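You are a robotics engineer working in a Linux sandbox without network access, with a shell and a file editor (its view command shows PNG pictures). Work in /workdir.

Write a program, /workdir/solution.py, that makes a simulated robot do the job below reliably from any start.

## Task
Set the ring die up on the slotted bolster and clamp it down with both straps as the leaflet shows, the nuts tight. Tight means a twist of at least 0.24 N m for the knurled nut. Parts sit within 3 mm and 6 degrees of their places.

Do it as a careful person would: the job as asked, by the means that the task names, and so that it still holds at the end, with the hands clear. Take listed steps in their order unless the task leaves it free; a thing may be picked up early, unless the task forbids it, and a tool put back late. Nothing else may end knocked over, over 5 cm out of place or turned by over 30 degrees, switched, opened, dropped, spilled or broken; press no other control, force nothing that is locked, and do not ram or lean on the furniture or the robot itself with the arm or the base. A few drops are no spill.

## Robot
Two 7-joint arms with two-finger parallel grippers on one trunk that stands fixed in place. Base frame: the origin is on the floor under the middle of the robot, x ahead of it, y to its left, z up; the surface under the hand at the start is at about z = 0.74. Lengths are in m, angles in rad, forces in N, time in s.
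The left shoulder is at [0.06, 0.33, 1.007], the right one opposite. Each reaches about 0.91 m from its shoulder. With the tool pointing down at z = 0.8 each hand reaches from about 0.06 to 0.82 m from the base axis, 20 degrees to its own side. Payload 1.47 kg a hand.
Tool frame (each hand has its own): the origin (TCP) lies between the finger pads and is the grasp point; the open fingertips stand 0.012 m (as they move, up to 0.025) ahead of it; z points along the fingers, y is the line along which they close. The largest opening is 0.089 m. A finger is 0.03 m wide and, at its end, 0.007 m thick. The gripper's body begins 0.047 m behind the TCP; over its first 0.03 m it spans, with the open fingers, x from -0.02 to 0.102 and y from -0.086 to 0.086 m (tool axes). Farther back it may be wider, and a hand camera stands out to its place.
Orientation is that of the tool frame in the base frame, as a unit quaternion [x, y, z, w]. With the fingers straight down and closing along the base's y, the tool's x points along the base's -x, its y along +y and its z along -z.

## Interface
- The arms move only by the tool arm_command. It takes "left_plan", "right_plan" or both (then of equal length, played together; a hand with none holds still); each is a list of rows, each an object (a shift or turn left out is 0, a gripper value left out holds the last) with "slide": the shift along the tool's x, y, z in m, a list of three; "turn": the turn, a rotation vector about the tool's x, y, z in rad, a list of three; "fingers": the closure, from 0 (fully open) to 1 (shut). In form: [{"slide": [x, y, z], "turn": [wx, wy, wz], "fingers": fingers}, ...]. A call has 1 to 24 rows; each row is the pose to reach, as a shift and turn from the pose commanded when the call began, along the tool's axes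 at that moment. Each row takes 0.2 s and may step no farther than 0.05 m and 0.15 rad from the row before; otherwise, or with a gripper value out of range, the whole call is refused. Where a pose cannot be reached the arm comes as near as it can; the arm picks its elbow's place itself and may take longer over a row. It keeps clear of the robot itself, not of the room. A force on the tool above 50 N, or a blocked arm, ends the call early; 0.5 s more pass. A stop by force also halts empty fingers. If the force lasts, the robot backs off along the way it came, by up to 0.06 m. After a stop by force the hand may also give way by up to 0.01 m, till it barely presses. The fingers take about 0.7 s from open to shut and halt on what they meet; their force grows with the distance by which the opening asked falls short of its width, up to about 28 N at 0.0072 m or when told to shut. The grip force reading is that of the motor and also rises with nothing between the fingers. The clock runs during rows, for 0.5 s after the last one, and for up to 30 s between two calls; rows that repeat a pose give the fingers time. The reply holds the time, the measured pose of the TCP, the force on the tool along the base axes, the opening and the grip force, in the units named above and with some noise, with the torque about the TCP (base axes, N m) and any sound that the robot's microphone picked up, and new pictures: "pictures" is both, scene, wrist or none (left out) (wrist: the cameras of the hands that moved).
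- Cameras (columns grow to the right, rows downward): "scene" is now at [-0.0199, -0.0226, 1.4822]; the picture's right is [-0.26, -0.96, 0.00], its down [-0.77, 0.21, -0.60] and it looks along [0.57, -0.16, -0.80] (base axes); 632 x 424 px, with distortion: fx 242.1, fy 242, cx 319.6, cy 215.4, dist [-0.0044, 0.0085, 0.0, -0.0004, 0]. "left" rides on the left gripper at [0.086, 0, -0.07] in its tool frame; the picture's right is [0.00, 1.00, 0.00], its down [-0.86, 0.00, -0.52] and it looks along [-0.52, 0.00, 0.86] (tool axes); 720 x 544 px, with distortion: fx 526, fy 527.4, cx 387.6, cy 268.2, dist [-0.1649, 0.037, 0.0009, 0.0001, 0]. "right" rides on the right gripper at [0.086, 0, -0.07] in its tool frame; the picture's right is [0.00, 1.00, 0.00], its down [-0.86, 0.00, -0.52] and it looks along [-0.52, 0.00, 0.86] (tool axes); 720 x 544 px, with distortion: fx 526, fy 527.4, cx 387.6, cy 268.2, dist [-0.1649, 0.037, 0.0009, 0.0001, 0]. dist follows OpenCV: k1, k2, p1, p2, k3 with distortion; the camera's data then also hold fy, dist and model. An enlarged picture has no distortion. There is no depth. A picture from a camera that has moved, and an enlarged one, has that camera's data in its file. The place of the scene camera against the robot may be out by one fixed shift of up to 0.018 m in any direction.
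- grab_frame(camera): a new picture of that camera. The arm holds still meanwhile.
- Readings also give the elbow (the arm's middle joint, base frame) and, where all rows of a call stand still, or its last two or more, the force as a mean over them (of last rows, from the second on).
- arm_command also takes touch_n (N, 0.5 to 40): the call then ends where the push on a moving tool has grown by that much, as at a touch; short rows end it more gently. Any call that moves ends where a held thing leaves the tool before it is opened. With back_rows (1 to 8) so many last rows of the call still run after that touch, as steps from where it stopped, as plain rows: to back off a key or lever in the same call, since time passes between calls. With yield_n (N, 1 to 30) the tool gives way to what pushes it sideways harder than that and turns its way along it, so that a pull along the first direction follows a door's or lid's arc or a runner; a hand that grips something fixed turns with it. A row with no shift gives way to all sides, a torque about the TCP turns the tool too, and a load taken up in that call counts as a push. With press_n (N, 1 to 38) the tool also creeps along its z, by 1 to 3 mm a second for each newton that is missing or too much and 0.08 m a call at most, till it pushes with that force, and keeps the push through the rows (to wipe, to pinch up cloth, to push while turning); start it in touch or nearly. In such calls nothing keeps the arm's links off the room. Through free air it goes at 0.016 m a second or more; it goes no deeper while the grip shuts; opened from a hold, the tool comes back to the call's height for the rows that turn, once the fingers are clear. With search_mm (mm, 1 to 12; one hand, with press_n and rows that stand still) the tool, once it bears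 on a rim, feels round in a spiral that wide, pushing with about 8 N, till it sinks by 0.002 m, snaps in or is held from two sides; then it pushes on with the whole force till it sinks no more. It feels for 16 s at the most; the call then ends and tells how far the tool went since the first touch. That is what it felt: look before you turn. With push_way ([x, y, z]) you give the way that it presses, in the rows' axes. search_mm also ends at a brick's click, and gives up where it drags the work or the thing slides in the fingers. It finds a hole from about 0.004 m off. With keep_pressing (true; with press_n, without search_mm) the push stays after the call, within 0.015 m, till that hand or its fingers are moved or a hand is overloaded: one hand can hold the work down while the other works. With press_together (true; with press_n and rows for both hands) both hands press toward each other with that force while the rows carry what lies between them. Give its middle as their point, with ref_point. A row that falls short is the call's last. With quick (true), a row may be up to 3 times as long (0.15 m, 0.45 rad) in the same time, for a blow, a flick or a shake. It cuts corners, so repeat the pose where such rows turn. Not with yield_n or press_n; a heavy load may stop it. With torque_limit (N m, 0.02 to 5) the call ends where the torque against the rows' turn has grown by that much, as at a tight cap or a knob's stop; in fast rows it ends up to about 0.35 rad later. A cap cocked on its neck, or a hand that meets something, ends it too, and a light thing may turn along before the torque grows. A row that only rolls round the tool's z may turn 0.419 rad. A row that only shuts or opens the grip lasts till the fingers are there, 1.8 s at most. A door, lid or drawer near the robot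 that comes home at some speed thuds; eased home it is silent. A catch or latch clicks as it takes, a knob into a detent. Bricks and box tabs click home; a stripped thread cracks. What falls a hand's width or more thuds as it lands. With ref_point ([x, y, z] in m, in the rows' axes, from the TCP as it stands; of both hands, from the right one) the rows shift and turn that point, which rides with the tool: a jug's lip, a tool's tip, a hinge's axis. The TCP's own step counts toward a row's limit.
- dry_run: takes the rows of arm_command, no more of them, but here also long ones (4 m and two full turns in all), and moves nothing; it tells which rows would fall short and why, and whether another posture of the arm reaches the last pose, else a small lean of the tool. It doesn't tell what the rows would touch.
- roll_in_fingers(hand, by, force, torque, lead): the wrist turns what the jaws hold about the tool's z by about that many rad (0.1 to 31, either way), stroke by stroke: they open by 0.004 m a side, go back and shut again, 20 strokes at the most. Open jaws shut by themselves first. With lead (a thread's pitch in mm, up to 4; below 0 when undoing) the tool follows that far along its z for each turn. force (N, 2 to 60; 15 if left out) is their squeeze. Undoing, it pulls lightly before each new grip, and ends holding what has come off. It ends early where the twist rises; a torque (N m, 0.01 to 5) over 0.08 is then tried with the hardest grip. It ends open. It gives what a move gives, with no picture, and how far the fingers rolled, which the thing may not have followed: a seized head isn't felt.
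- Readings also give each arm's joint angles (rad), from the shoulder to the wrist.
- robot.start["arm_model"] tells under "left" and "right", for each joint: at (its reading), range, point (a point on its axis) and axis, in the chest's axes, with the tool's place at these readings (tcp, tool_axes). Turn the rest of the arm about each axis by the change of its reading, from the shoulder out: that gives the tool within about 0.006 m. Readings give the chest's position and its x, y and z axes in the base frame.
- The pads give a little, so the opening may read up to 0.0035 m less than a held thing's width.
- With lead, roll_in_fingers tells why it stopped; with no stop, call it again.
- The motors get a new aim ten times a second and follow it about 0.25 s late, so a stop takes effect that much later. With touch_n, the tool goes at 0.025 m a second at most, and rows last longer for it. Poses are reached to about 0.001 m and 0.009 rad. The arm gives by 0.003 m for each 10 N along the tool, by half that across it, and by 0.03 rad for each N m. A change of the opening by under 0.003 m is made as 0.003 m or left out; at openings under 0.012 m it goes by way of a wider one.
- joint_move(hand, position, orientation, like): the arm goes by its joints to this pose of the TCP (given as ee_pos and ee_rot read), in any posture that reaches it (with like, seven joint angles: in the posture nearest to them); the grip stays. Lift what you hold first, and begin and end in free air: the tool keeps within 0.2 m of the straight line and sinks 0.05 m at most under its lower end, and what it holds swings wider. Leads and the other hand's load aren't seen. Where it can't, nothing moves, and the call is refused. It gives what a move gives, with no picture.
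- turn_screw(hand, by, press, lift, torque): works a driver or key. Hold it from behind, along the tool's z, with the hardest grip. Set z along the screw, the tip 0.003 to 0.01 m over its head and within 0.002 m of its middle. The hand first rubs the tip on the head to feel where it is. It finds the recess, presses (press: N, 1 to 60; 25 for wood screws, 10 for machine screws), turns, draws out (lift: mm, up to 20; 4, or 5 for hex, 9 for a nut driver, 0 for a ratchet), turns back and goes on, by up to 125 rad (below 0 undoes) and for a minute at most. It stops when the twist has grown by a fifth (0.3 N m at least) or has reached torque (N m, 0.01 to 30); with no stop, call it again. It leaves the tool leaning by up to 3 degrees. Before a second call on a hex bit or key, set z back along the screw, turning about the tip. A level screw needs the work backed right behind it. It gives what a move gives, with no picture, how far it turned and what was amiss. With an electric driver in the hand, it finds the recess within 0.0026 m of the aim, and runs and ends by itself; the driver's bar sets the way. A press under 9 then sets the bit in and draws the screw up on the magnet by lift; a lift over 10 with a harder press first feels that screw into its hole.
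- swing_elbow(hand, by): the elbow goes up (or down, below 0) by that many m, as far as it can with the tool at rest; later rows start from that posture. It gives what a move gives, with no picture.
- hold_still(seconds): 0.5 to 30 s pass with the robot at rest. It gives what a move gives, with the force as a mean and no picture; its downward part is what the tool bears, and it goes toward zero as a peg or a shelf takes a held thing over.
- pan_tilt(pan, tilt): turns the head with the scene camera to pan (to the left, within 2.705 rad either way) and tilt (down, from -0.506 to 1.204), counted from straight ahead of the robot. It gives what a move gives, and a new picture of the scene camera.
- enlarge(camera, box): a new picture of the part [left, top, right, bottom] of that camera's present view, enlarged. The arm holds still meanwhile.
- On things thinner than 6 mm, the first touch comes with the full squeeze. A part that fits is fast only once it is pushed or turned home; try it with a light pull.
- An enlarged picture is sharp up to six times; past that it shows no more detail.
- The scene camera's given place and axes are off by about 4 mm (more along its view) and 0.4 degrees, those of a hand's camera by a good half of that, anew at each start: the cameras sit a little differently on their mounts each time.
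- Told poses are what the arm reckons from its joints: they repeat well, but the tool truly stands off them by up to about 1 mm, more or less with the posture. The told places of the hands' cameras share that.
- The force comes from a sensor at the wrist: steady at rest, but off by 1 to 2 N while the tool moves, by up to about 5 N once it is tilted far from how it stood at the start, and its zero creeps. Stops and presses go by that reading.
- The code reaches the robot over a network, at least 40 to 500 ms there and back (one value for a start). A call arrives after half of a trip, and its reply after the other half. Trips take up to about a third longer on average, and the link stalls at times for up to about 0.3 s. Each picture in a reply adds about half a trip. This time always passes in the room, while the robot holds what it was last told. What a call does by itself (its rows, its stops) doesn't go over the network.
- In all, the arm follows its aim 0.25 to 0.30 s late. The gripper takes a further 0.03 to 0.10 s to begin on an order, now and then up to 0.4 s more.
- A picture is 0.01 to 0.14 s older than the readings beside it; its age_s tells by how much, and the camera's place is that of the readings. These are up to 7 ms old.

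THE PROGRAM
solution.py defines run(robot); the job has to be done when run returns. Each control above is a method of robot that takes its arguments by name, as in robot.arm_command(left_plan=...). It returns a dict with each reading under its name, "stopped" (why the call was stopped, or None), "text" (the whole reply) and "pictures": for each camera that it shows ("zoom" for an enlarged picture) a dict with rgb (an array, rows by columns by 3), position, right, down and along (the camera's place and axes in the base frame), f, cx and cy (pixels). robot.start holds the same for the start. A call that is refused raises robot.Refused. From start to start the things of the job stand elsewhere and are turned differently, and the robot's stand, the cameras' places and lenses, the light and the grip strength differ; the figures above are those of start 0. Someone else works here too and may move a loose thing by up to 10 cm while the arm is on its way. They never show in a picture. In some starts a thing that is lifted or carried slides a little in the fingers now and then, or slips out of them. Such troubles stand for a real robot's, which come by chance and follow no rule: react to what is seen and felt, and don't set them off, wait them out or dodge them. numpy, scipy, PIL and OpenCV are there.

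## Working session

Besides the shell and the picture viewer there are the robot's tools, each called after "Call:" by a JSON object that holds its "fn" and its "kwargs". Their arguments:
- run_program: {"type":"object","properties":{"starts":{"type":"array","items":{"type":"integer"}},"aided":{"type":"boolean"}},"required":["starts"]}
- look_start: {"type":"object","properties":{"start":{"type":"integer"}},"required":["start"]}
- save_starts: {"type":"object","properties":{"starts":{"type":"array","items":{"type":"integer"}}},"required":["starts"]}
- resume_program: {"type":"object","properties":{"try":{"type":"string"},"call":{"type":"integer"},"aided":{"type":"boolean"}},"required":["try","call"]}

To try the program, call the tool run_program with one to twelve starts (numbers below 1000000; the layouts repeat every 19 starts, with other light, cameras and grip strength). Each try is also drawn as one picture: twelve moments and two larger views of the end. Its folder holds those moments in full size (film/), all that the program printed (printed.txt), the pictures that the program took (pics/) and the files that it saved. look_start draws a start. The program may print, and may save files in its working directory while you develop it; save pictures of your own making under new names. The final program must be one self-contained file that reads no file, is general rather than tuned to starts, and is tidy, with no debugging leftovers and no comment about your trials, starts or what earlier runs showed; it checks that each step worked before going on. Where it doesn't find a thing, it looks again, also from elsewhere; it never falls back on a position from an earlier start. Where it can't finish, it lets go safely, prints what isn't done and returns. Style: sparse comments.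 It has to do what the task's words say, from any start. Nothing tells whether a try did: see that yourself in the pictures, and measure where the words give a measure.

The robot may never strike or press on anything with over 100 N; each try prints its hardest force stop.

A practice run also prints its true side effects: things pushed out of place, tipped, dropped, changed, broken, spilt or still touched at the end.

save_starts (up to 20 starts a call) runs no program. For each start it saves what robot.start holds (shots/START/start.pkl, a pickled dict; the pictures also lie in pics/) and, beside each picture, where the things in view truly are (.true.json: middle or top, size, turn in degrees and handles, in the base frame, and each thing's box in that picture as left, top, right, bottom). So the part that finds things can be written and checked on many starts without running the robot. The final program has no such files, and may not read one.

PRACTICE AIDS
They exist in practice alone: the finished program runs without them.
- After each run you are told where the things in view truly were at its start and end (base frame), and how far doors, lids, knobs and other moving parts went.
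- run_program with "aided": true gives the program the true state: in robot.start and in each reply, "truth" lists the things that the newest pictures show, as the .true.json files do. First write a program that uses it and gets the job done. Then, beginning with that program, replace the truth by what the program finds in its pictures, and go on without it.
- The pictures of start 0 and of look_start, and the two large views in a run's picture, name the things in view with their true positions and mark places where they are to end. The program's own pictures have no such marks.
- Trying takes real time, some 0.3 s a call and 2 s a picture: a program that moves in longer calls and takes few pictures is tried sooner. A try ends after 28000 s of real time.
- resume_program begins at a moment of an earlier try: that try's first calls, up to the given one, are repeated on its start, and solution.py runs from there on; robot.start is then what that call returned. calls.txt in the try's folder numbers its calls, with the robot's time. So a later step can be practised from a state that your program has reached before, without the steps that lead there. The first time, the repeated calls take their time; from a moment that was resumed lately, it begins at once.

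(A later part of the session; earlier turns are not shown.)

Call:
{"fn": "run_program", "kwargs": {"starts": [142,143,144,145,146,147,148,149], "aided": true}}

```text
start 142: the program ran to its end; ended at 1876 s after 749 calls; force stops 0; side effects: none; picture: runs/045_start142/film.png
truly, at the start (base frame, m): die holder middle [0.431, 0.074, 0.749], turned 29.0 degrees; ring die middle [0.686, 0.021, 0.754], turned 134.0 degrees; tee bolt middle [0.476, -0.044, 0.776], turned -71.0 degrees; heel block middle [0.708, 0.151, 0.75], turned 68.0 degrees; clamp strap middle [0.444, -0.13, 0.746], turned -157.0 degrees; thick washer middle [0.678, -0.071, 0.744], turned -111.0 degrees; tee bolt middle [0.535, -0.321, 0.776], turned 98.0 degrees; heel block middle [0.47, -0.456, 0.75], turned 103.0 degrees; clamp strap middle [0.605, -0.377, 0.746], turned -51.0 degrees; thick washer middle [0.427, -0.348, 0.744], turned -174.0 degrees; knurled nut middle [0.643, 0.143, 0.749], turned -178.0 degrees; knurled nut middle [0.48, -0.208, 0.749], turned 45.0 degrees; slotted bolster middle [0.589, -0.11, 0.76], turned -90.0 degrees; clip carton middle [0.468, 0.27, 0.749], turned 0.0 degrees; tag carton middle [0.578, 0.27, 0.749], turned 0.0 degrees; brown mailer right inner wall middle [0.511, 0.341, 0.741], turned to 0.0 degrees (shut 90.0, open 0.0)
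truly, at the end (base frame, m): die holder middle [0.598, -0.11, 0.777], turned 90.0 degrees; ring die middle [0.598, -0.11, 0.782], turned 132.0 degrees; tee bolt middle [0.598, -0.038, 0.785], turned -93.0 degrees; heel block middle [0.599, -0.004, 0.775], turned -90.0 degrees; clamp strap middle [0.598, -0.181, 0.792], turned -90.0 degrees; tee bolt middle [0.599, -0.182, 0.785], turned -91.0 degrees; heel block middle [0.599, -0.215, 0.775], turned 90.0 degrees; clamp strap middle [0.598, -0.038, 0.792], turned -90.0 degrees; knurled nut middle [0.599, -0.182, 0.815], turned 179.0 degrees; knurled nut middle [0.598, -0.038, 0.815], turned -144.0 degrees; brown mailer left front ear middle [0.422, 0.661, 0.741], turned to -0.0 degrees (shut 90.0, open 0.0); brown mailer front wall middle [0.421, 0.54, 0.741], turned to 0.0 degrees (shut 90.0, open 0.0); brown mailer left outer wall middle [0.511, 0.67, 0.741], turned to -0.0 degrees (shut 90.0, open 0.0); brown mailer left wall top middle [0.511, 0.705, 0.741], turned to 0.0 degrees (shut 90.0, open 0.0); ear defenders middle [0.15, -0.8, 1.001], turned 170.0 degrees; brown mailer left inner wall middle [0.511, 0.739, 0.741], turned to 0.0 degrees (shut 90.0, open 0.0)
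truly, parts that move: brown mailer right inner wall turns from 90 (shut) to 0 (open) degrees: 0 at the start, 0 to 0 on the way, 0 at the end; brown mailer left front ear turns from 90 (shut) to 0 (open) degrees: -0 at the start, -0 to -0 on the way, -0 at the end; brown mailer front wall turns from 90 (shut) to 0 (open) degrees: 0 at the start, 0 to 0 on the way, 0 at the end; brown mailer left outer wall turns from 90 (shut) to 0 (open) degrees: -0 at the start, -0 to -0 on the way, -0 at the end; brown mailer left wall top turns from 90 (shut) to 0 (open) degrees: 0 at the start, 0 to 0 on the way, 0 at the end; brown mailer right lid wing turns from 90 (shut) to 0 (open) degrees: 0 at the start, 0 to 0 on the way, 0 at the end; brown mailer left inner wall turns from 90 (shut) to 0 (open) degrees: 0 at the start, 0 to 0 on the way, 0 at the end
Trying again: the right arm the held thing left the tool.
Trying again: the right arm stopped in row 4 (right hand): the held thing left the tool; the commanded pose is now the measured one.
Trying again: the right arm the held thing left the tool.
Trying again: the right arm the held thing left the tool.
Trying again: the right arm stopped in row 4 (right hand): the held thing left the tool; the commanded pose is now the measured one.
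Trying again: the right arm the held thing left the tool.
Trying again: the right arm the held thing left the tool.
Trying again: the right arm the held thing left the tool.
Trying again: the strap does not lie as it did.
Trying again: the strap is not held as it should be.
Trying again: the strap is not held as it should be.
Trying again: the right arm the held thing left the tool.
Trying again: the right arm the held thing left the tool.
Trying again: the right arm the held thing left the tool.
746 p195 DONE
The die is set up and clamped.

start 143: the program ran to its end; ended at 1236 s after 519 calls; force stops 0; side effects: none; picture: runs/045_start143/film.png
truly, at the start (base frame, m): die holder middle [0.354, -0.027, 0.749], turned -137.0 degrees; ring die middle [0.542, -0.348, 0.754], turned 170.0 degrees; tee bolt middle [0.658, 0.184, 0.776], turned 143.0 degrees; heel block middle [0.586, -0.165, 0.75], turned 117.0 degrees; clamp strap middle [0.668, 0.11, 0.746], turned -13.0 degrees; thick washer middle [0.349, 0.142, 0.744], turned 122.0 degrees; heel block middle [0.463, -0.493, 0.75], turned -177.0 degrees; thick washer middle [0.384, -0.204, 0.744], turned -80.0 degrees; knurled nut middle [0.512, 0.083, 0.749], turned -89.0 degrees; knurled nut middle [0.612, -0.423, 0.749], turned 58.0 degrees; slotted bolster middle [0.489, -0.11, 0.76], turned -90.0 degrees; tag carton middle [0.478, 0.27, 0.749], turned 0.0 degrees; clip carton middle [0.368, 0.27, 0.749], turned 0.0 degrees; brown mailer right inner wall middle [0.412, 0.341, 0.741], turned to 0.0 degrees (shut 90.0, open 0.0); leaflet middle [0.766, -0.153, 0.873], turned -86.0 degrees; brown mailer right outer wall middle [0.412, 0.41, 0.741], turned to -0.0 degrees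 (shut 90.0, open 0.0)
truly, at the end (base frame, m): die holder middle [0.498, -0.11, 0.777], turned -90.0 degrees; tee bolt middle [0.499, -0.038, 0.785], turned -1.0 degrees; heel block middle [0.497, -0.004, 0.775], turned 90.0 degrees; clamp strap middle [0.498, -0.039, 0.792], turned -90.0 degrees; thick washer middle [0.498, -0.182, 0.802], turned -44.0 degrees; tee bolt middle [0.498, -0.182, 0.785], turned -1.0 degrees; heel block middle [0.498, -0.216, 0.775], turned -90.0 degrees; clamp strap middle [0.498, -0.182, 0.792], turned 90.0 degrees; thick washer middle [0.498, -0.038, 0.802], turned 172.0 degrees; knurled nut middle [0.498, -0.182, 0.815], turned -115.0 degrees; brown mailer left front ear middle [0.322, 0.661, 0.741], turned to -0.0 degrees (shut 90.0, open 0.0); brown mailer left outer wall middle [0.412, 0.67, 0.741], turned to -0.0 degrees (shut 90.0, open 0.0); brown mailer left inner wall middle [0.412, 0.739, 0.741], turned to 0.0 degrees (shut 90.0, open 0.0); brown mailer front wall middle [0.321, 0.54, 0.741], turned to 0.0 degrees (shut 90.0, open 0.0); brown mailer middle [0.412, 0.54, 0.741], turned -90.0 degrees; brown mailer left back ear middle [0.501, 0.661, 0.741], turned to 0.0 degrees (shut 90.0, open 0.0)
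truly, parts that move: brown mailer right inner wall turns from 90 (shut) to 0 (open) degrees: 0 at the start, 0 to 0 on the way, 0 at the end; brown mailer right outer wall turns from 90 (shut) to 0 (open) degrees: -0 at the start, -0 to -0 on the way, -0 at the end; brown mailer left front ear turns from 90 (shut) to 0 (open) degrees: -0 at the start, -0 to -0 on the way, -0 at the end; brown mailer left outer wall turns from 90 (shut) to 0 (open) degrees: -0 at the start, -0 to -0 on the way, -0 at the end; brown mailer left inner wall turns from 90 (shut) to 0 (open) degrees: 0 at the start, 0 to 0 on the way, 0 at the end; brown mailer front wall turns from 90 (shut) to 0 (open) degrees: 0 at the start, 0 to 0 on the way, 0 at the end; brown mailer left back ear turns from 90 (shut) to 0 (open) degrees: 0 at the start, 0 to 0 on the way, 0 at the end; brown mailer left wall top turns from 90 (shut) to 0 (open) degrees: 0 at the start, 0 to 0 on the way, 0 at the end
Trying again: the right arm the held thing left the tool.
Trying again: the right arm the held thing left the tool.
Trying again: the right arm the held thing left the tool.
Trying again: the right arm the held thing left the tool.
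Trying again: the heel is not between the fingers.
Trying again: the heel does not lie as it did.
Trying again: the right arm the held thing left the tool.
Trying again: the right arm the held thing left the tool.
Trying again: the right arm the held thing left the tool.
516 p115 DONE
The die is set up and clamped.

start 144: the program ran to its end; ended at 1042 s after 435 calls; force stops 0; side effects: none; picture: runs/045_start144/film.png
truly, at the start (base frame, m): die holder middle [0.442, -0.014, 0.749], turned 76.0 degrees; ring die middle [0.586, -0.325, 0.754], turned -55.0 degrees; tee bolt middle [0.487, -0.101, 0.776], turned 133.0 degrees; heel block middle [0.471, 0.147, 0.75], turned 45.0 degrees; clamp strap middle [0.595, 0.125, 0.746], turned 165.0 degrees; thick washer middle [0.694, -0.036, 0.744], turned -58.0 degrees; tee bolt middle [0.741, -0.173, 0.776], turned -50.0 degrees; heel block middle [0.417, -0.151, 0.75], turned -48.0 degrees; clamp strap middle [0.445, -0.35, 0.746], turned -98.0 degrees; thick washer middle [0.702, -0.255, 0.744], turned -19.0 degrees; knurled nut middle [0.707, 0.152, 0.749], turned 34.0 degrees; knurled nut middle [0.481, -0.252, 0.749], turned 54.0 degrees; clip carton middle [0.468, 0.27, 0.749], turned 0.0 degrees; tag carton middle [0.578, 0.27, 0.749], turned 0.0 degrees; brown mailer right inner wall middle [0.511, 0.341, 0.741], turned to 0.0 degrees (shut 90.0, open 0.0); slotted bolster middle [0.589, -0.11, 0.76], turned -90.0 degrees
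truly, at the end (base frame, m): die holder middle [0.598, -0.11, 0.777], turned 90.0 degrees; ring die middle [0.599, -0.109, 0.782], turned 168.0 degrees; heel block middle [0.599, -0.004, 0.775], turned -90.0 degrees; clamp strap middle [0.598, -0.038, 0.792], turned 90.0 degrees; thick washer middle [0.598, -0.037, 0.802], turned -82.0 degrees; clamp strap middle [0.598, -0.182, 0.792], turned -90.0 degrees; knurled nut middle [0.598, -0.038, 0.815], turned -26.0 degrees; knurled nut middle [0.597, -0.182, 0.815], turned 44.0 degrees; brown mailer left front ear middle [0.422, 0.661, 0.741], turned to -0.0 degrees (shut 90.0, open 0.0); brown mailer front wall middle [0.421, 0.54, 0.741], turned to 0.0 degrees (shut 90.0, open 0.0); brown mailer left outer wall middle [0.511, 0.67, 0.741], turned to -0.0 degrees (shut 90.0, open 0.0); ear defenders middle [0.15, -0.8, 1.001], turned 170.0 degrees; brown mailer left inner wall middle [0.511, 0.739, 0.741], turned to 0.0 degrees (shut 90.0, open 0.0); brown mailer middle [0.511, 0.54, 0.741], turned -90.0 degrees
truly, parts that move: brown mailer right inner wall turns from 90 (shut) to 0 (open) degrees: 0 at the start, 0 to 0 on the way, 0 at the end; brown mailer left front ear turns from 90 (shut) to 0 (open) degrees: -0 at the start, -0 to -0 on the way, -0 at the end; brown mailer front wall turns from 90 (shut) to 0 (open) degrees: 0 at the start, 0 to 0 on the way, 0 at the end; brown mailer left outer wall turns from 90 (shut) to 0 (open) degrees: -0 at the start, -0 to -0 on the way, -0 at the end; brown mailer left inner wall turns from 90 (shut) to 0 (open) degrees: 0 at the start, 0 to 0 on the way, 0 at the end; brown mailer right wall top turns from 90 (shut) to 0 (open) degrees: 0 at the start, 0 to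 0 on the way, 0 at the end; brown mailer right lid wing turns from 90 (shut) to 0 (open) degrees: 0 at the start, 0 to 0 on the way, 0 at the end
Trying again: the right arm the held thing left the tool.
Trying again: the right arm the held thing left the tool.
Trying again: the right arm the held thing left the tool.
Trying again: the heel is not between the fingers.
Trying again: the heel does not lie as it did.
Trying again: the right arm the held thing left the tool.
432 p90 DONE
The die is set up and clamped.

start 145: the program ran to its end; ended at 728 s after 305 calls; force stops 0; side effects: none; picture: runs/045_start145/film.png
truly, at the start (base frame, m): die holder middle [0.479, -0.393, 0.749], turned -21.0 degrees; ring die middle [0.371, -0.223, 0.754], turned -67.0 degrees; tee bolt middle [0.631, 0.069, 0.776], turned 26.0 degrees; heel block middle [0.392, 0.027, 0.75], turned -62.0 degrees; clamp strap middle [0.448, 0.11, 0.746], turned -74.0 degrees; thick washer middle [0.68, 0.15, 0.744], turned 55.0 degrees; tee bolt middle [0.396, -0.13, 0.776], turned 157.0 degrees; heel block middle [0.403, -0.314, 0.75], turned -5.0 degrees; clamp strap middle [0.625, -0.272, 0.746], turned 75.0 degrees; thick washer middle [0.588, -0.185, 0.744], turned -20.0 degrees; knurled nut middle [0.331, 0.004, 0.749], turned -4.0 degrees; knurled nut middle [0.541, -0.308, 0.749], turned -12.0 degrees; slotted bolster middle [0.489, -0.11, 0.76], turned -90.0 degrees; tag carton middle [0.478, 0.27, 0.749], turned 0.0 degrees; clip carton middle [0.368, 0.27, 0.749], turned 0.0 degrees; brown mailer right inner wall middle [0.412, 0.341, 0.741], turned to 0.0 degrees (shut 90.0, open 0.0)
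truly, at the end (base frame, m): die holder middle [0.479, -0.393, 0.749], turned -21.0 degrees; ring die middle [0.371, -0.226, 0.754], turned -66.0 degrees; tee bolt middle [0.498, -0.182, 0.784], turned -90.0 degrees; heel block middle [0.392, 0.027, 0.75], turned -62.0 degrees; clamp strap middle [0.448, 0.11, 0.746], turned -74.0 degrees; thick washer middle [0.68, 0.15, 0.744], turned 55.0 degrees; tee bolt middle [0.333, 0.137, 0.748], turned 34.0 degrees; heel block middle [0.403, -0.314, 0.75], turned -5.0 degrees; clamp strap middle [0.625, -0.272, 0.746], turned 75.0 degrees; thick washer middle [0.588, -0.185, 0.744], turned -20.0 degrees; knurled nut middle [0.331, 0.004, 0.749], turned -4.0 degrees; knurled nut middle [0.541, -0.308, 0.749], turned -12.0 degrees; brown mailer left front ear middle [0.322, 0.661, 0.741], turned to -0.0 degrees (shut 90.0, open 0.0); brown mailer left outer wall middle [0.412, 0.67, 0.741], turned to -0.0 degrees (shut 90.0, open 0.0); brown mailer left wall top middle [0.412, 0.705, 0.741], turned to 0.0 degrees (shut 90.0, open 0.0); brown mailer left inner wall middle [0.412, 0.739, 0.741], turned to 0.0 degrees (shut 90.0, open 0.0)
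truly, parts that move: brown mailer right inner wall turns from 90 (shut) to 0 (open) degrees: 0 at the start, 0 to 0 on the way, 0 at the end; brown mailer left front ear turns from 90 (shut) to 0 (open) degrees: -0 at the start, -0 to -0 on the way, -0 at the end; brown mailer left outer wall turns from 90 (shut) to 0 (open) degrees: -0 at the start, -0 to -0 on the way, -0 at the end; brown mailer left wall top turns from 90 (shut) to 0 (open) degrees: 0 at the start, 0 to 0 on the way, 0 at the end; brown mailer left inner wall turns from 90 (shut) to 0 (open) degrees: 0 at the start, 0 to 0 on the way, 0 at the end; brown mailer right front ear turns from 90 (shut) to 0 (open) degrees: -0 at the start, -0 to -0 on the way, -0 at the end
Trying again: the right arm the held thing left the tool.
Trying again: the right arm the held thing left the tool.
Trying again: the bolt cannot be taken.
Trying again: the bolt cannot be taken.
Stopped: the bolt cannot be taken.
Not done: left bolt, holder, die, right heel, left heel, right strap, left strap, right washer, left washer, right nut, left nut.

start 146: the program ran to its end; ended at 1415 s after 554 calls; force stops 0; side effects: none; picture: runs/045_start146/film.png
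truly, at the start (base frame, m): die holder middle [0.454, -0.399, 0.749], turned 88.0 degrees; ring die middle [0.377, 0.04, 0.754], turned 29.0 degrees; tee bolt middle [0.526, 0.02, 0.776], turned 18.0 degrees; heel block middle [0.576, 0.007, 0.75], turned -95.0 degrees; clamp strap middle [0.38, 0.106, 0.746], turned 11.0 degrees; thick washer middle [0.521, 0.067, 0.744], turned -45.0 degrees; tee bolt middle [0.515, -0.515, 0.776], turned 111.0 degrees; heel block middle [0.376, -0.253, 0.75], turned -41.0 degrees; clamp strap middle [0.304, -0.558, 0.746], turned -107.0 degrees; thick washer middle [0.385, -0.185, 0.744], turned 118.0 degrees; knurled nut middle [0.348, -0.019, 0.749], turned 121.0 degrees; knurled nut middle [0.33, -0.339, 0.749], turned -170.0 degrees; slotted bolster middle [0.489, -0.21, 0.76], turned -90.0 degrees; tag carton middle [0.478, 0.17, 0.749], turned 0.0 degrees; clip carton middle [0.368, 0.17, 0.749], turned 0.0 degrees; brown mailer right inner wall middle [0.412, 0.241, 0.741], turned to 0.0 degrees (shut 90.0, open 0.0)
truly, at the end (base frame, m): die holder middle [0.498, -0.21, 0.777], turned 90.0 degrees; ring die middle [0.499, -0.21, 0.782], turned 148.0 degrees; tee bolt middle [0.499, -0.282, 0.785], turned -91.0 degrees; heel block middle [0.499, -0.316, 0.775], turned -90.0 degrees; clamp strap middle [0.498, -0.139, 0.792], turned -90.0 degrees; thick washer middle [0.498, -0.283, 0.802], turned -37.0 degrees; heel block middle [0.499, -0.104, 0.775], turned -90.0 degrees; clamp strap middle [0.498, -0.283, 0.792], turned -90.0 degrees; thick washer middle [0.499, -0.138, 0.802], turned 98.0 degrees; knurled nut middle [0.499, -0.282, 0.815], turned -83.0 degrees; brown mailer left outer wall middle [0.412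, 0.57, 0.741], turned to -0.0 degrees (shut 90.0, open 0.0); brown mailer front wall middle [0.321, 0.44, 0.741], turned to 0.0 degrees (shut 90.0, open 0.0); slotted bolster middle [0.489, -0.21, 0.76], turned -90.0 degrees; brown mailer middle [0.412, 0.44, 0.741], turned -90.0 degrees
truly, parts that move: brown mailer right inner wall turns from 90 (shut) to 0 (open) degrees: 0 at the start, 0 to 0 on the way, 0 at the end; brown mailer left back ear turns from 90 (shut) to 0 (open) degrees: 0 at the start, 0 to 0 on the way, 0 at the end; brown mailer front wall turns from 90 (shut) to 0 (open) degrees: 0 at the start, 0 to 0 on the way, 0 at the end; brown mailer left inner wall turns from 90 (shut) to 0 (open) degrees: 0 at the start, 0 to 0 on the way, 0 at the end; brown mailer left wall top turns from 90 (shut) to 0 (open) degrees: 0 at the start, 0 to 0 on the way, 0 at the end; brown mailer right outer wall turns from 90 (shut) to 0 (open) degrees: -0 at the start, -0 to -0 on the way, -0 at the end; brown mailer right wall top turns from 90 (shut) to 0 (open) degrees: 0 at the start, 0 to 0 on the way, 0 at the end; brown mailer right back ear turns from 90 (shut) to 0 (open) degrees: 0 at the start, 0 to 0 on the way, 0 at the end
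Trying again: the right arm the held thing left the tool.
Trying again: the right arm stopped in row 5 (right hand): the held thing left the tool; the commanded pose is now the measured one.
Trying again: the right arm stopped in row 5 (right hand): the held thing left the tool; the commanded pose is now the measured one.
Trying again: the right arm the held thing left the tool.
Trying again: the right arm the held thing left the tool.
Trying again: the right arm the held thing left the tool.
Trying again: the right arm the held thing left the tool.
Trying again: the right arm the held thing left the tool.
Trying again: the right arm the held thing left the tool.
Trying again: the right arm the held thing left the tool.
Trying again: the right arm the held thing left the tool.
Trying again: the nut is not held as it should be.
552 p125 DONE
The die is set up and clamped.

start 147: the program ran to its end; ended at 1243 s after 538 calls; force stops 0; side effects: none; picture: runs/045_start147/film.png
truly, at the start (base frame, m): die holder middle [0.4, -0.157, 0.749], turned -91.0 degrees; ring die middle [0.468, -0.28, 0.754], turned 10.0 degrees; tee bolt middle [0.665, -0.046, 0.776], turned 67.0 degrees; heel block middle [0.711, 0.055, 0.75], turned 36.0 degrees; clamp strap middle [0.56, 0.185, 0.746], turned 109.0 degrees; thick washer middle [0.523, 0.077, 0.744], turned 156.0 degrees; heel block middle [0.673, -0.324, 0.75], turned -155.0 degrees; clamp strap middle [0.424, -0.362, 0.746], turned -132.0 degrees; knurled nut middle [0.6, 0.078, 0.749], turned 66.0 degrees; knurled nut middle [0.394, -0.033, 0.749], turned 108.0 degrees; clip carton middle [0.418, 0.27, 0.749], turned 0.0 degrees; tag carton middle [0.528, 0.27, 0.749], turned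 0.0 degrees; slotted bolster middle [0.539, -0.11, 0.76], turned -90.0 degrees; brown mailer right inner wall middle [0.462, 0.341, 0.741], turned to 0.0 degrees (shut 90.0, open 0.0); leaflet middle [0.822, -0.221, 0.873], turned -90.0 degrees; brown mailer right wall top middle [0.462, 0.375, 0.741], turned to 0.0 degrees (shut 90.0, open 0.0)
truly, at the end (base frame, m): die holder middle [0.548, -0.11, 0.777], turned -90.0 degrees; tee bolt middle [0.548, -0.182, 0.785], turned -1.0 degrees; heel block middle [0.549, -0.004, 0.775], turned 91.0 degrees; clamp strap middle [0.548, -0.039, 0.792], turned -89.0 degrees; thick washer middle [0.548, -0.038, 0.802], turned 15.0 degrees; heel block middle [0.549, -0.215, 0.775], turned -90.0 degrees; clamp strap middle [0.548, -0.183, 0.792], turned 90.0 degrees; knurled nut middle [0.548, -0.182, 0.815], turned 59.0 degrees; knurled nut middle [0.548, -0.038, 0.815], turned 141.0 degrees; brown mailer left front ear middle [0.372, 0.661, 0.741], turned to -0.0 degrees (shut 90.0, open 0.0); brown mailer front wall middle [0.371, 0.54, 0.741], turned to 0.0 degrees (shut 90.0, open 0.0); brown mailer left outer wall middle [0.462, 0.67, 0.741], turned to -0.0 degrees (shut 90.0, open 0.0); brown mailer left inner wall middle [0.462, 0.739, 0.741], turned to 0.0 degrees (shut 90.0, open 0.0); brown mailer middle [0.462, 0.54, 0.741], turned -90.0 degrees; brown mailer left back ear middle [0.551, 0.661, 0.741], turned to 0.0 degrees (shut 90.0, open 0.0)
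truly, parts that move: brown mailer right inner wall turns from 90 (shut) to 0 (open) degrees: 0 at the start, 0 to 0 on the way, 0 at the end; brown mailer right wall top turns from 90 (shut) to 0 (open) degrees: 0 at the start, 0 to 0 on the way, 0 at the end; brown mailer left front ear turns from 90 (shut) to 0 (open) degrees: -0 at the start, -0 to -0 on the way, -0 at the end; brown mailer front wall turns from 90 (shut) to 0 (open) degrees: 0 at the start, 0 to 0 on the way, 0 at the end; brown mailer left outer wall turns from 90 (shut) to 0 (open) degrees: -0 at the start, -0 to -0 on the way, -0 at the end; brown mailer left inner wall turns from 90 (shut) to 0 (open) degrees: 0 at the start, 0 to 0 on the way, 0 at the end; brown mailer left wall top turns from 90 (shut) to 0 (open) degrees: 0 at the start, 0 to 0 on the way, 0 at the end; brown mailer right outer wall turns from 90 (shut) to 0 (open) degrees: -0 at the start, -0 to -0 on the way, -0 at the end
Trying again: the right arm the held thing left the tool.
Trying again: the right arm the held thing left the tool.
Trying again: the right arm the held thing left the tool.
Trying again: the right arm the held thing left the tool.
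Trying again: the right arm the held thing left the tool.
Trying again: the right arm the held thing left the tool.
Trying again: the right arm the held thing left the tool.
Trying again: the right arm the held thing left the tool.
Trying again: the right arm the held thing left the tool.
534 p121 DONE
The die is set up and clamped.

start 148: the program ran to its end; ended at 1634 s after 502 calls; force stops 0; side effects: none; picture: runs/045_start148/film.png
truly, at the start (base frame, m): die holder middle [0.354, -0.317, 0.749], turned 95.0 degrees; ring die middle [0.348, -0.148, 0.754], turned 91.0 degrees; tee bolt middle [0.401, -0.048, 0.776], turned 119.0 degrees; heel block middle [0.545, 0.06, 0.75], turned -138.0 degrees; clamp strap middle [0.295, 0.103, 0.746], turned -107.0 degrees; thick washer middle [0.3, -0.146, 0.744], turned -21.0 degrees; tee bolt middle [0.609, 0.025, 0.776], turned 94.0 degrees; heel block middle [0.281, -0.401, 0.75], turned 1.0 degrees; clamp strap middle [0.408, -0.435, 0.746], turned -107.0 degrees; thick washer middle [0.505, -0.333, 0.744], turned 156.0 degrees; knurled nut middle [0.478, 0.159, 0.749], turned -152.0 degrees; knurled nut middle [0.527, -0.48, 0.749], turned 36.0 degrees; slotted bolster middle [0.489, -0.11, 0.76], turned -90.0 degrees; clip carton middle [0.368, 0.27, 0.749], turned 0.0 degrees; tag carton middle [0.478, 0.27, 0.749], turned 0.0 degrees; brown mailer right inner wall middle [0.411, 0.341, 0.741], turned to 0.0 degrees (shut 90.0, open 0.0)
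truly, at the end (base frame, m): ring die middle [0.498, -0.11, 0.782], turned -86.0 degrees; tee bolt middle [0.498, -0.182, 0.784], turned 91.0 degrees; heel block middle [0.498, -0.215, 0.775], turned -90.0 degrees; clamp strap middle [0.498, -0.181, 0.792], turned -90.0 degrees; thick washer middle [0.498, -0.182, 0.802], turned -74.0 degrees; tee bolt middle [0.498, -0.038, 0.784], turned 90.0 degrees; clamp strap middle [0.498, -0.037, 0.792], turned 90.0 degrees; thick washer middle [0.497, -0.084, 0.798], turned -166.0 degrees; knurled nut middle [0.478, 0.159, 0.749], turned -152.0 degrees; knurled nut middle [0.527, -0.48, 0.749], turned 36.0 degrees; brown mailer left front ear middle [0.322, 0.661, 0.741], turned to -0.0 degrees (shut 90.0, open 0.0); brown mailer left outer wall middle [0.411, 0.67, 0.741], turned to -0.0 degrees (shut 90.0, open 0.0); brown mailer left inner wall middle [0.411, 0.739, 0.741], turned to 0.0 degrees (shut 90.0, open 0.0); brown mailer front wall middle [0.321, 0.54, 0.741], turned to 0.0 degrees (shut 90.0, open 0.0); brown mailer middle [0.411, 0.54, 0.741], turned -90.0 degrees; brown mailer right front ear middle [0.322, 0.419, 0.741], turned to -0.0 degrees (shut 90.0, open 0.0)
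truly, parts that move: brown mailer right inner wall turns from 90 (shut) to 0 (open) degrees: 0 at the start, 0 to 0 on the way, 0 at the end; brown mailer left front ear turns from 90 (shut) to 0 (open) degrees: -0 at the start, -0 to -0 on the way, -0 at the end; brown mailer left outer wall turns from 90 (shut) to 0 (open) degrees: -0 at the start, -0 to -0 on the way, -0 at the end; brown mailer left inner wall turns from 90 (shut) to 0 (open) degrees: 0 at the start, 0 to 0 on the way, 0 at the end; brown mailer front wall turns from 90 (shut) to 0 (open) degrees: 0 at the start, 0 to 0 on the way, 0 at the end; brown mailer left wall top turns from 90 (shut) to 0 (open) degrees: 0 at the start, 0 to 0 on the way, 0 at the end; brown mailer right front ear turns from 90 (shut) to 0 (open) degrees: -0 at the start, -0 to -0 on the way, -0 at the end
Trying again: the right arm the held thing left the tool.
Trying again: the right arm the held thing left the tool.
Trying again: the bolt did not go in.
Trying again: the right arm the held thing left the tool.
Trying again: the right arm the held thing left the tool.
Trying again: the heel is not held as it should be.
Trying again: the right arm stopped in row 15 (right hand): the held thing left the tool; the commanded pose is now the measured one.
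Trying again: the right arm stopped in row 4 (right hand): the held thing left the tool; the commanded pose is now the measured one.
Trying again: the right arm stopped in row 5 (right hand): the held thing left the tool; the commanded pose is now the measured one.
Trying again: the right arm the held thing left the tool.
Trying again: the heel is not held as it should be.
Trying again: the right arm the held thing left the tool.
Trying again: the right arm stopped in row 6 (right hand): the held thing left the tool; the commanded pose is now the measured one.
Trying again: the right arm the held thing left the tool.
Trying again: the right arm stopped in row 6 (right hand): the held thing left the tool; the commanded pose is now the measured one.
Trying again: the right arm the held thing left the tool.
Trying again: no washer was found.
Trying again: no washer was found.
Stopped: no washer was found.
Not done: left washer, right nut, left nut.

start 149: the program ran to its end; ended at 1030 s after 479 calls; force stops 0; side effects: none; picture: runs/045_start149/film.png
truly, at the start (base frame, m): die holder middle [0.348, -0.29, 0.749], turned 4.0 degrees; ring die middle [0.309, 0.059, 0.754], turned -142.0 degrees; tee bolt middle [0.37, -0.101, 0.776], turned 102.0 degrees; heel block middle [0.606, 0.012, 0.75], turned -152.0 degrees; clamp strap middle [0.426, 0.117, 0.746], turned -57.0 degrees; thick washer middle [0.424, 0.207, 0.744], turned 52.0 degrees; tee bolt middle [0.4, -0.399, 0.776], turned -174.0 degrees; heel block middle [0.379, -0.031, 0.75], turned -164.0 degrees; clamp strap middle [0.59, -0.15, 0.746], turned 76.0 degrees; thick washer middle [0.622, -0.048, 0.744], turned -124.0 degrees; knurled nut middle [0.292, -0.052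, 0.749], turned -19.0 degrees; knurled nut middle [0.449, -0.485, 0.749], turned 112.0 degrees; slotted bolster middle [0.489, -0.11, 0.76], turned -90.0 degrees; clip carton middle [0.368, 0.27, 0.749], turned 0.0 degrees; tag carton middle [0.478, 0.27, 0.749], turned 0.0 degrees; brown mailer right inner wall middle [0.412, 0.341, 0.741], turned to 0.0 degrees (shut 90.0, open 0.0)
truly, at the end (base frame, m): die holder middle [0.498, -0.11, 0.777], turned 90.0 degrees; ring die middle [0.499, -0.11, 0.782], turned 144.0 degrees; tee bolt middle [0.499, -0.182, 0.785], turned 90.0 degrees; heel block middle [0.498, -0.003, 0.775], turned -90.0 degrees; clamp strap middle [0.498, -0.039, 0.792], turned 90.0 degrees; thick washer middle [0.498, -0.182, 0.802], turned 23.0 degrees; heel block middle [0.498, -0.216, 0.775], turned 92.0 degrees; clamp strap middle [0.499, -0.183, 0.792], turned 90.0 degrees; thick washer middle [0.498, -0.038, 0.802], turned 118.0 degrees; knurled nut middle [0.499, -0.038, 0.815], turned 157.0 degrees; brown mailer left front ear middle [0.322, 0.661, 0.741], turned to -0.0 degrees (shut 90.0, open 0.0); brown mailer left outer wall middle [0.412, 0.67, 0.741], turned to -0.0 degrees (shut 90.0, open 0.0); brown mailer left inner wall middle [0.412, 0.739, 0.741], turned to 0.0 degrees (shut 90.0, open 0.0); brown mailer front wall middle [0.321, 0.54, 0.741], turned to 0.0 degrees (shut 90.0, open 0.0); brown mailer middle [0.412, 0.54, 0.741], turned -90.0 degrees; brown mailer left back ear middle [0.501, 0.661, 0.741], turned to 0.0 degrees (shut 90.0, open 0.0)
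truly, parts that move: brown mailer right inner wall turns from 90 (shut) to 0 (open) degrees: 0 at the start, 0 to 0 on the way, 0 at the end; brown mailer left front ear turns from 90 (shut) to 0 (open) degrees: -0 at the start, -0 to -0 on the way, -0 at the end; brown mailer left outer wall turns from 90 (shut) to 0 (open) degrees: -0 at the start, -0 to -0 on the way, -0 at the end; brown mailer left inner wall turns from 90 (shut) to 0 (open) degrees: 0 at the start, 0 to 0 on the way, 0 at the end; brown mailer front wall turns from 90 (shut) to 0 (open) degrees: 0 at the start, 0 to 0 on the way, 0 at the end; brown mailer left wall top turns from 90 (shut) to 0 (open) degrees: 0 at the start, 0 to 0 on the way, 0 at the end; brown mailer right wall top turns from 90 (shut) to 0 (open) degrees: 0 at the start, 0 to 0 on the way, 0 at the end; brown mailer right outer wall turns from 90 (shut) to 0 (open) degrees: -0 at the start, -0 to -0 on the way, -0 at the end
Trying again: the right arm the held thing left the tool.
Trying again: the right arm the held thing left the tool.
Trying again: the right arm the held thing left the tool.
Trying again: the right arm stopped in row 4 (right hand): the held thing left the tool; the commanded pose is now the measured one.
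Trying again: the right arm the held thing left the tool.
Trying again: the right arm the held thing left the tool.
Trying again: the right arm the held thing left the tool.
Trying again: the right arm the held thing left the tool.
Trying again: the right arm stopped in row 4 (right hand): the held thing left the tool; the commanded pose is now the measured one.
476 p103 DONE
The die is set up and clamped.
```

```bash
cd /workdir; grep -v cand runs/045_start145/log.txt | cut -c1-130 | sed -n '12,62p'; echo; tail -22 runs/045_start148/log.txt | cut -c1-150
```

```text
39 p11 grip bolt room 6.00 gap 9.70 lean [0. 0. 0.] 0.27
44 p12 put down [ 0.  -0.2  0.1] lean [-0.   0.1  0. ] 2.21
47 p13 see bolt [-0.9 -0.4  0. ]  0.77
49 p14 see bolt [-0.  -0.2  0. ]  0.69
52 p14 grip bolt room 6.00 gap 9.70 lean [0. 0. 0.] 2.23
53 p15  in hand [-0.3  0.1] -51.97 0.73 9.70
55 p16  in hand [-0.2  0.6] 6.26 0.80 9.70
57 p16  down [ 0.1 -0.4  0.2] [0. 0.] [-0.1  0.1 -1. ] 9.70
59 p16  slid [-0.   1.4  0.1] [-2.   0.2 -0.5]
62 p17  sits bolt [-0.1  0.5  0. ] [ 0.   0.  -5.8] 0.79
64 p18  sits bolt [0.2 0.1 0.2] [-0.4 -0.  -4.9] 0.74
66 p19 see bolt [-0.4 -0.4  0. ]  0.82
71 p19 grip bolt room 6.00 gap 9.70 lean [0. 0. 0.] 0.94
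72 p20  in hand [0.2 0.2] 2.30 0.79 9.70
73 p20 DROP bolt 3 9
73 p20 TROUBLE the right arm the held thing left the tool
73 p20 lost bolt [396.8 -93.2 782.1]
77 p21 found bolt [ 380.7 -170.9  748.9] [-3.1 -9.5 -0.9] 0.58
77 p21 relay bolt right 6.00
79 p22 see bolt [-0.2 -0.2  0.2] [-3.  -9.5 -0.9] 0.49
82 p22 grip bolt room 6.00 gap 9.70 lean [0. 0. 0.] -0.83
87 p23 put down [ 0.1 -0.4 -0. ] lean [ 0. -0.  0.] 1.82
90 p24 see bolt [-0.4  0.3  0. ] [-4.6  8.8 -0.9] 0.83
90 p24 relay bolt right 6.00
93 p25 see bolt [-0.1  0.2  1.7] [-4.6  8.8 -1.2] 0.59
95 p26 see bolt [ 0.2 -0.   0.3] [-4.6  8.8 -1.2] 0.65
98 p26 grip bolt room 6.00 gap 9.70 lean [0. 0. 0.] -1.32
102 p27 put down [0.6 0.4 0.4] lean [-0. -0. -0.] -1.00
105 p28 see bolt [-0.7  0.3  0. ] [-4.7  8.8 -1.3] 0.62
105 p28 relay bolt right 6.00
107 p29 see bolt [ 1.1 -1.8  0.7] [-4.6  8.7 -1.4] 0.70
110 p29 grip bolt room 6.00 gap 9.70 lean [0. 0. 0.] -1.01
114 p30 put down [0.8 0.4 1.6] lean [-0.  0.  0.] -1.01
117 p31 see bolt [-2.2  2.6  0. ] [-4.7  8.7 -1.4] 0.67
117 p31 relay bolt right 6.00
119 p32 see bolt [ 1.5 -2.4  1.3] [-4.7  8.7 -1.6] 0.67
122 p32 grip bolt room 6.00 gap 9.70 lean [0. 0. 0.] -1.02
126 p33 put down [0.7 0.4 0.2] lean [ 0.  0. -0.] -1.02
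129 p34 see bolt [-1.8  2.5  0. ] [-4.8  8.7 -1.6] 0.65
129 p34 relay bolt right 6.00
131 p35 see bolt [ 1.6 -2.7 -0.7] [-4.8  8.7 -1.5] 0.71
134 p35 grip bolt room 6.00 gap 9.70 lean [0. 0. 0.] -1.02
138 p36 put down [ 0.4 -0.3  0.1] lean [-0.  0.  0.] -1.02
141 p37 see bolt [-1.9  2.6  0. ] [-4.8  8.6 -1.5] 0.67
141 p37 relay bolt right 6.00
143 p38 see bolt [ 1.5 -2.7  0.6] [-4.8  8.6 -1.5] 0.68
146 p38 grip bolt room 6.00 gap 9.70 lean [0. 0. 0.] -1.03
150 p39 put down [0.3 0.2 0.3] lean [ 0.  0. -0.] -1.03
153 p40 see bolt [-1.7  2.8  0. ] [-4.9  8.6 -1.5] 0.63
153 p40 TROUBLE the bolt cannot be taken
155 p40 relay bolt right 6.00

477 p138   cand [497.4 -99.9 812.3] [ 0.2 -0.3 10. ] 0.43 3.00 False True False False
477 p138   cand [497.4 -99.9 812.3] [ 0.1 -0.3 10. ] 0.43 3.00 False True False False
477 p138   cand [496.8 -87.8 803.1] [ 0.2 -9.2  3.9] 0.49 2.86 False True True False
484 p140   cand [ 498.2 -183.2  799.1] [-0.8 -2.   9.8] 0.44 0.19 False True True True
487 p141   cand [507.8 -39.7 806.1] [-10.   -0.1   0. ] 0.47 3.83 False True True True
489 p142   cand [496.6 -85.  798.5] [ 0.  -8.   5.9] 0.65 3.33 False True True False
489 p142   cand [496.3 -86.  796.4] [ 0.6 -2.2  9.7] 0.53 3.20 False True True True
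489 p142   cand [ 497.9 -182.9  803.9] [-1.5 -4.5  8.8] 0.56 1.09 False True True True
489 p142   cand [ 498.  -117.2  803. ] [-0.9 -4.5  8.9] 0.41 4.00 False True True False
489 p142   cand [ 497.9 -117.   802.9] [-0.5 -4.8  8.8] 0.40 4.00 False True True False
491 p143   cand [496.6 -83.7 797.4] [-0.1 -8.5  5.2] 0.65 3.37 False True True False
491 p143   cand [ 495.9 -111.9  792.8] [ 2.6 -0.3  9.7] 0.58 1.45 False True True True
491 p143   cand [ 497.1 -182.3  809.8] [-2.  -9.7 -1.2] 0.42 2.51 False True True True
493 p144   cand [ 261.9 -483.9  784.6] [ 0.1  9.9 -1.2] 0.57 2.00 True True False False
493 p144   cand [ 262.  -518.8  784.3] [ 1.8 -9.8  0. ] 0.43 2.00 False True False False
493 p144   cand [ 278.7 -500.4  779.1] [-8.3 -0.   5.5] 0.42 2.00 True True False False
497 p146   cand [315.4  68.6 829.3] [-7.1  0.2  7. ] 0.46 2.00 True True False False
497 p146   cand [ 545.3 -115.   764.8] [-9.7  0.1  2.5] 0.44 2.29 False True True False
497 p146   cand [ 544.  -131.8  759.8] [-9.6  0.2  2.8] 0.45 1.76 False True True False
499 p147   cand [496.3 -84.6 797.7] [-0. -8.  6.] 0.73 3.47 False True True False
501 p148 TROUBLE no washer was found
502 p148 real time 2223.34 cpu 497.72
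```

```bash
cd /workdir; export OMP_NUM_THREADS=1 OPENBLAS_NUM_THREADS=1; grep -n "washer" runs/045_start148/log.txt | grep -v cand | tail -12 | cut -c1-150; grep cand runs/045_start148/log.txt | awk '$2>="p120"' | grep -E "\[49[5-8]\.[0-9] +-8[3-8]" | cut -c1-110; cat pp.py; python3 pp.py 045_start148 /tmp/m.png 2 0.8 142 143 147 126 2>&1 | tail -3; ls runs/045_start145/state*
```

```text
196:387 p102 lost washer [ 526.1 -378.9  785.8]
197:391 p103 found washer [ 529.8 -411.9  744. ] [ 0.  0. 10.] 0.85
198:393 p104 see washer [-0.4 -0.4  0. ]  0.90
199:396 p104 grip washer room 6.00 gap 26.00 lean [0. 0. 0.] -1.32
204:404 p107  sits washer [-0.5 -0.3  0. ] [0. 0. 0.] 0.93
205:406 p108 see washer [0.2 0.5 0. ]  0.94
206:409 p108 grip washer room 6.00 gap 25.20 lean [0. 0. 0.] -0.71
208:411 p109 DROP washer 14 15
210:411 p109 lost washer [ 502.6 -130.3  833.4]
247:441 p122 TROUBLE no washer was found
280:471 p135 TROUBLE no washer was found
308:501 p148 TROUBLE no washer was found
439 p121   cand [496.2 -84.8 797.8] [-0. -8.  6.] 0.67 3.47 False True True False
439 p121   cand [496.3 -84.7 797.1] [-0.8 -5.8  8.1] 0.41 3.49 False True True False
445 p124   cand [496.6 -84.7 797.8] [-0.1 -8.   6. ] 0.80 1.92 False True True False
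447 p125   cand [496.7 -84.7 797.9] [-0.1 -8.   6. ] 0.76 2.84 False True True False
447 p125   cand [496.7 -84.7 797.9] [-0. -8.  6.] 0.75 2.84 False True True False
459 p129   cand [496.6 -85.  798.2] [ 0. -8.  6.] 0.66 3.33 False True True False
459 p129   cand [496.5 -85.6 796. ] [ 0.6 -3.   9.5] 0.54 2.92 False True True True
461 p130   cand [496.8 -83.6 797.4] [-0.3 -8.5  5.2] 0.65 3.30 False True True False
461 p130   cand [496.2 -86.1 795. ] [ 0.4 -2.5  9.7] 0.53 2.87 False True True True
461 p130   cand [496.5 -84.9 798.4] [ 0. -8.  6.] 0.64 3.25 False True True False
465 p132   cand [496.5 -84.4 797.5] [-0.5 -8.2  5.7] 0.63 3.28 False True True False
465 p132   cand [496.1 -85.2 794.2] [ 1.  -1.5  9.8] 0.54 2.58 False True True True
469 p134   cand [495.9 -84.5 795.9] [ 0.6 -3.9  9.2] 0.45 3.19 False True True True
475 p137   cand [496.7 -84.4 798. ] [-0.1 -8.1  5.9] 0.81 1.94 False True True False
477 p138   cand [496.7 -84.6 797.9] [-0. -8.  6.] 0.75 2.85 False True True False
477 p138   cand [496.8 -87.8 803.1] [ 0.2 -9.2  3.9] 0.49 2.86 False True True False
489 p142   cand [496.6 -85.  798.5] [ 0.  -8.   5.9] 0.65 3.33 False True True False
489 p142   cand [496.3 -86.  796.4] [ 0.6 -2.2  9.7] 0.53 3.20 False True True True
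491 p143   cand [496.6 -83.7 797.4] [-0.1 -8.5  5.2] 0.65 3.37 False True True False
499 p147   cand [496.3 -84.6 797.7] [-0. -8.  6.] 0.73 3.47 False True True False
"""pp.py RUN out cols scale [crop x0,y0,x1,y1] p1 p2 ... : montage of the p-th pictures of a run"""
import sys, glob, os
from PIL import Image, ImageDraw
run, out, cols, scale = sys.argv[1], sys.argv[2], int(sys.argv[3]), float(sys.argv[4])
rest = sys.argv[5:]
crop = None
if ',' in rest[0]: crop = tuple(map(int, rest[0].split(','))); rest = rest[1:]
files = [f for f in sorted(glob.glob(f'runs/{run}/pics/*.png'), key=lambda f: int(os.path.basename(f).split('_')[0])) if not os.path.basename(f).startswith('000')]
ims = []
for p in rest:
    im = Image.open(files[int(p) - 1 if int(p) > 0 else int(p)]).convert('RGB')
    if crop: im = im.crop(crop)
    im = im.resize((int(im.width * scale), int(im.height * scale)), Image.LANCZOS)
    ImageDraw.Draw(im).text((4, 4), f'p{p}', fill=(255, 0, 0))
    ims.append(im)
w, h = ims[0].size
M = Image.new('RGB', (w * cols, h * ((len(ims) + cols - 1) // cols)))
for i, im in enumerate(ims): M.paste(im, (i % cols * w, i // cols * h))
M.save(out)
runs/045_start145/state_2.pkl
runs/045_start145/state_64.pkl
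```

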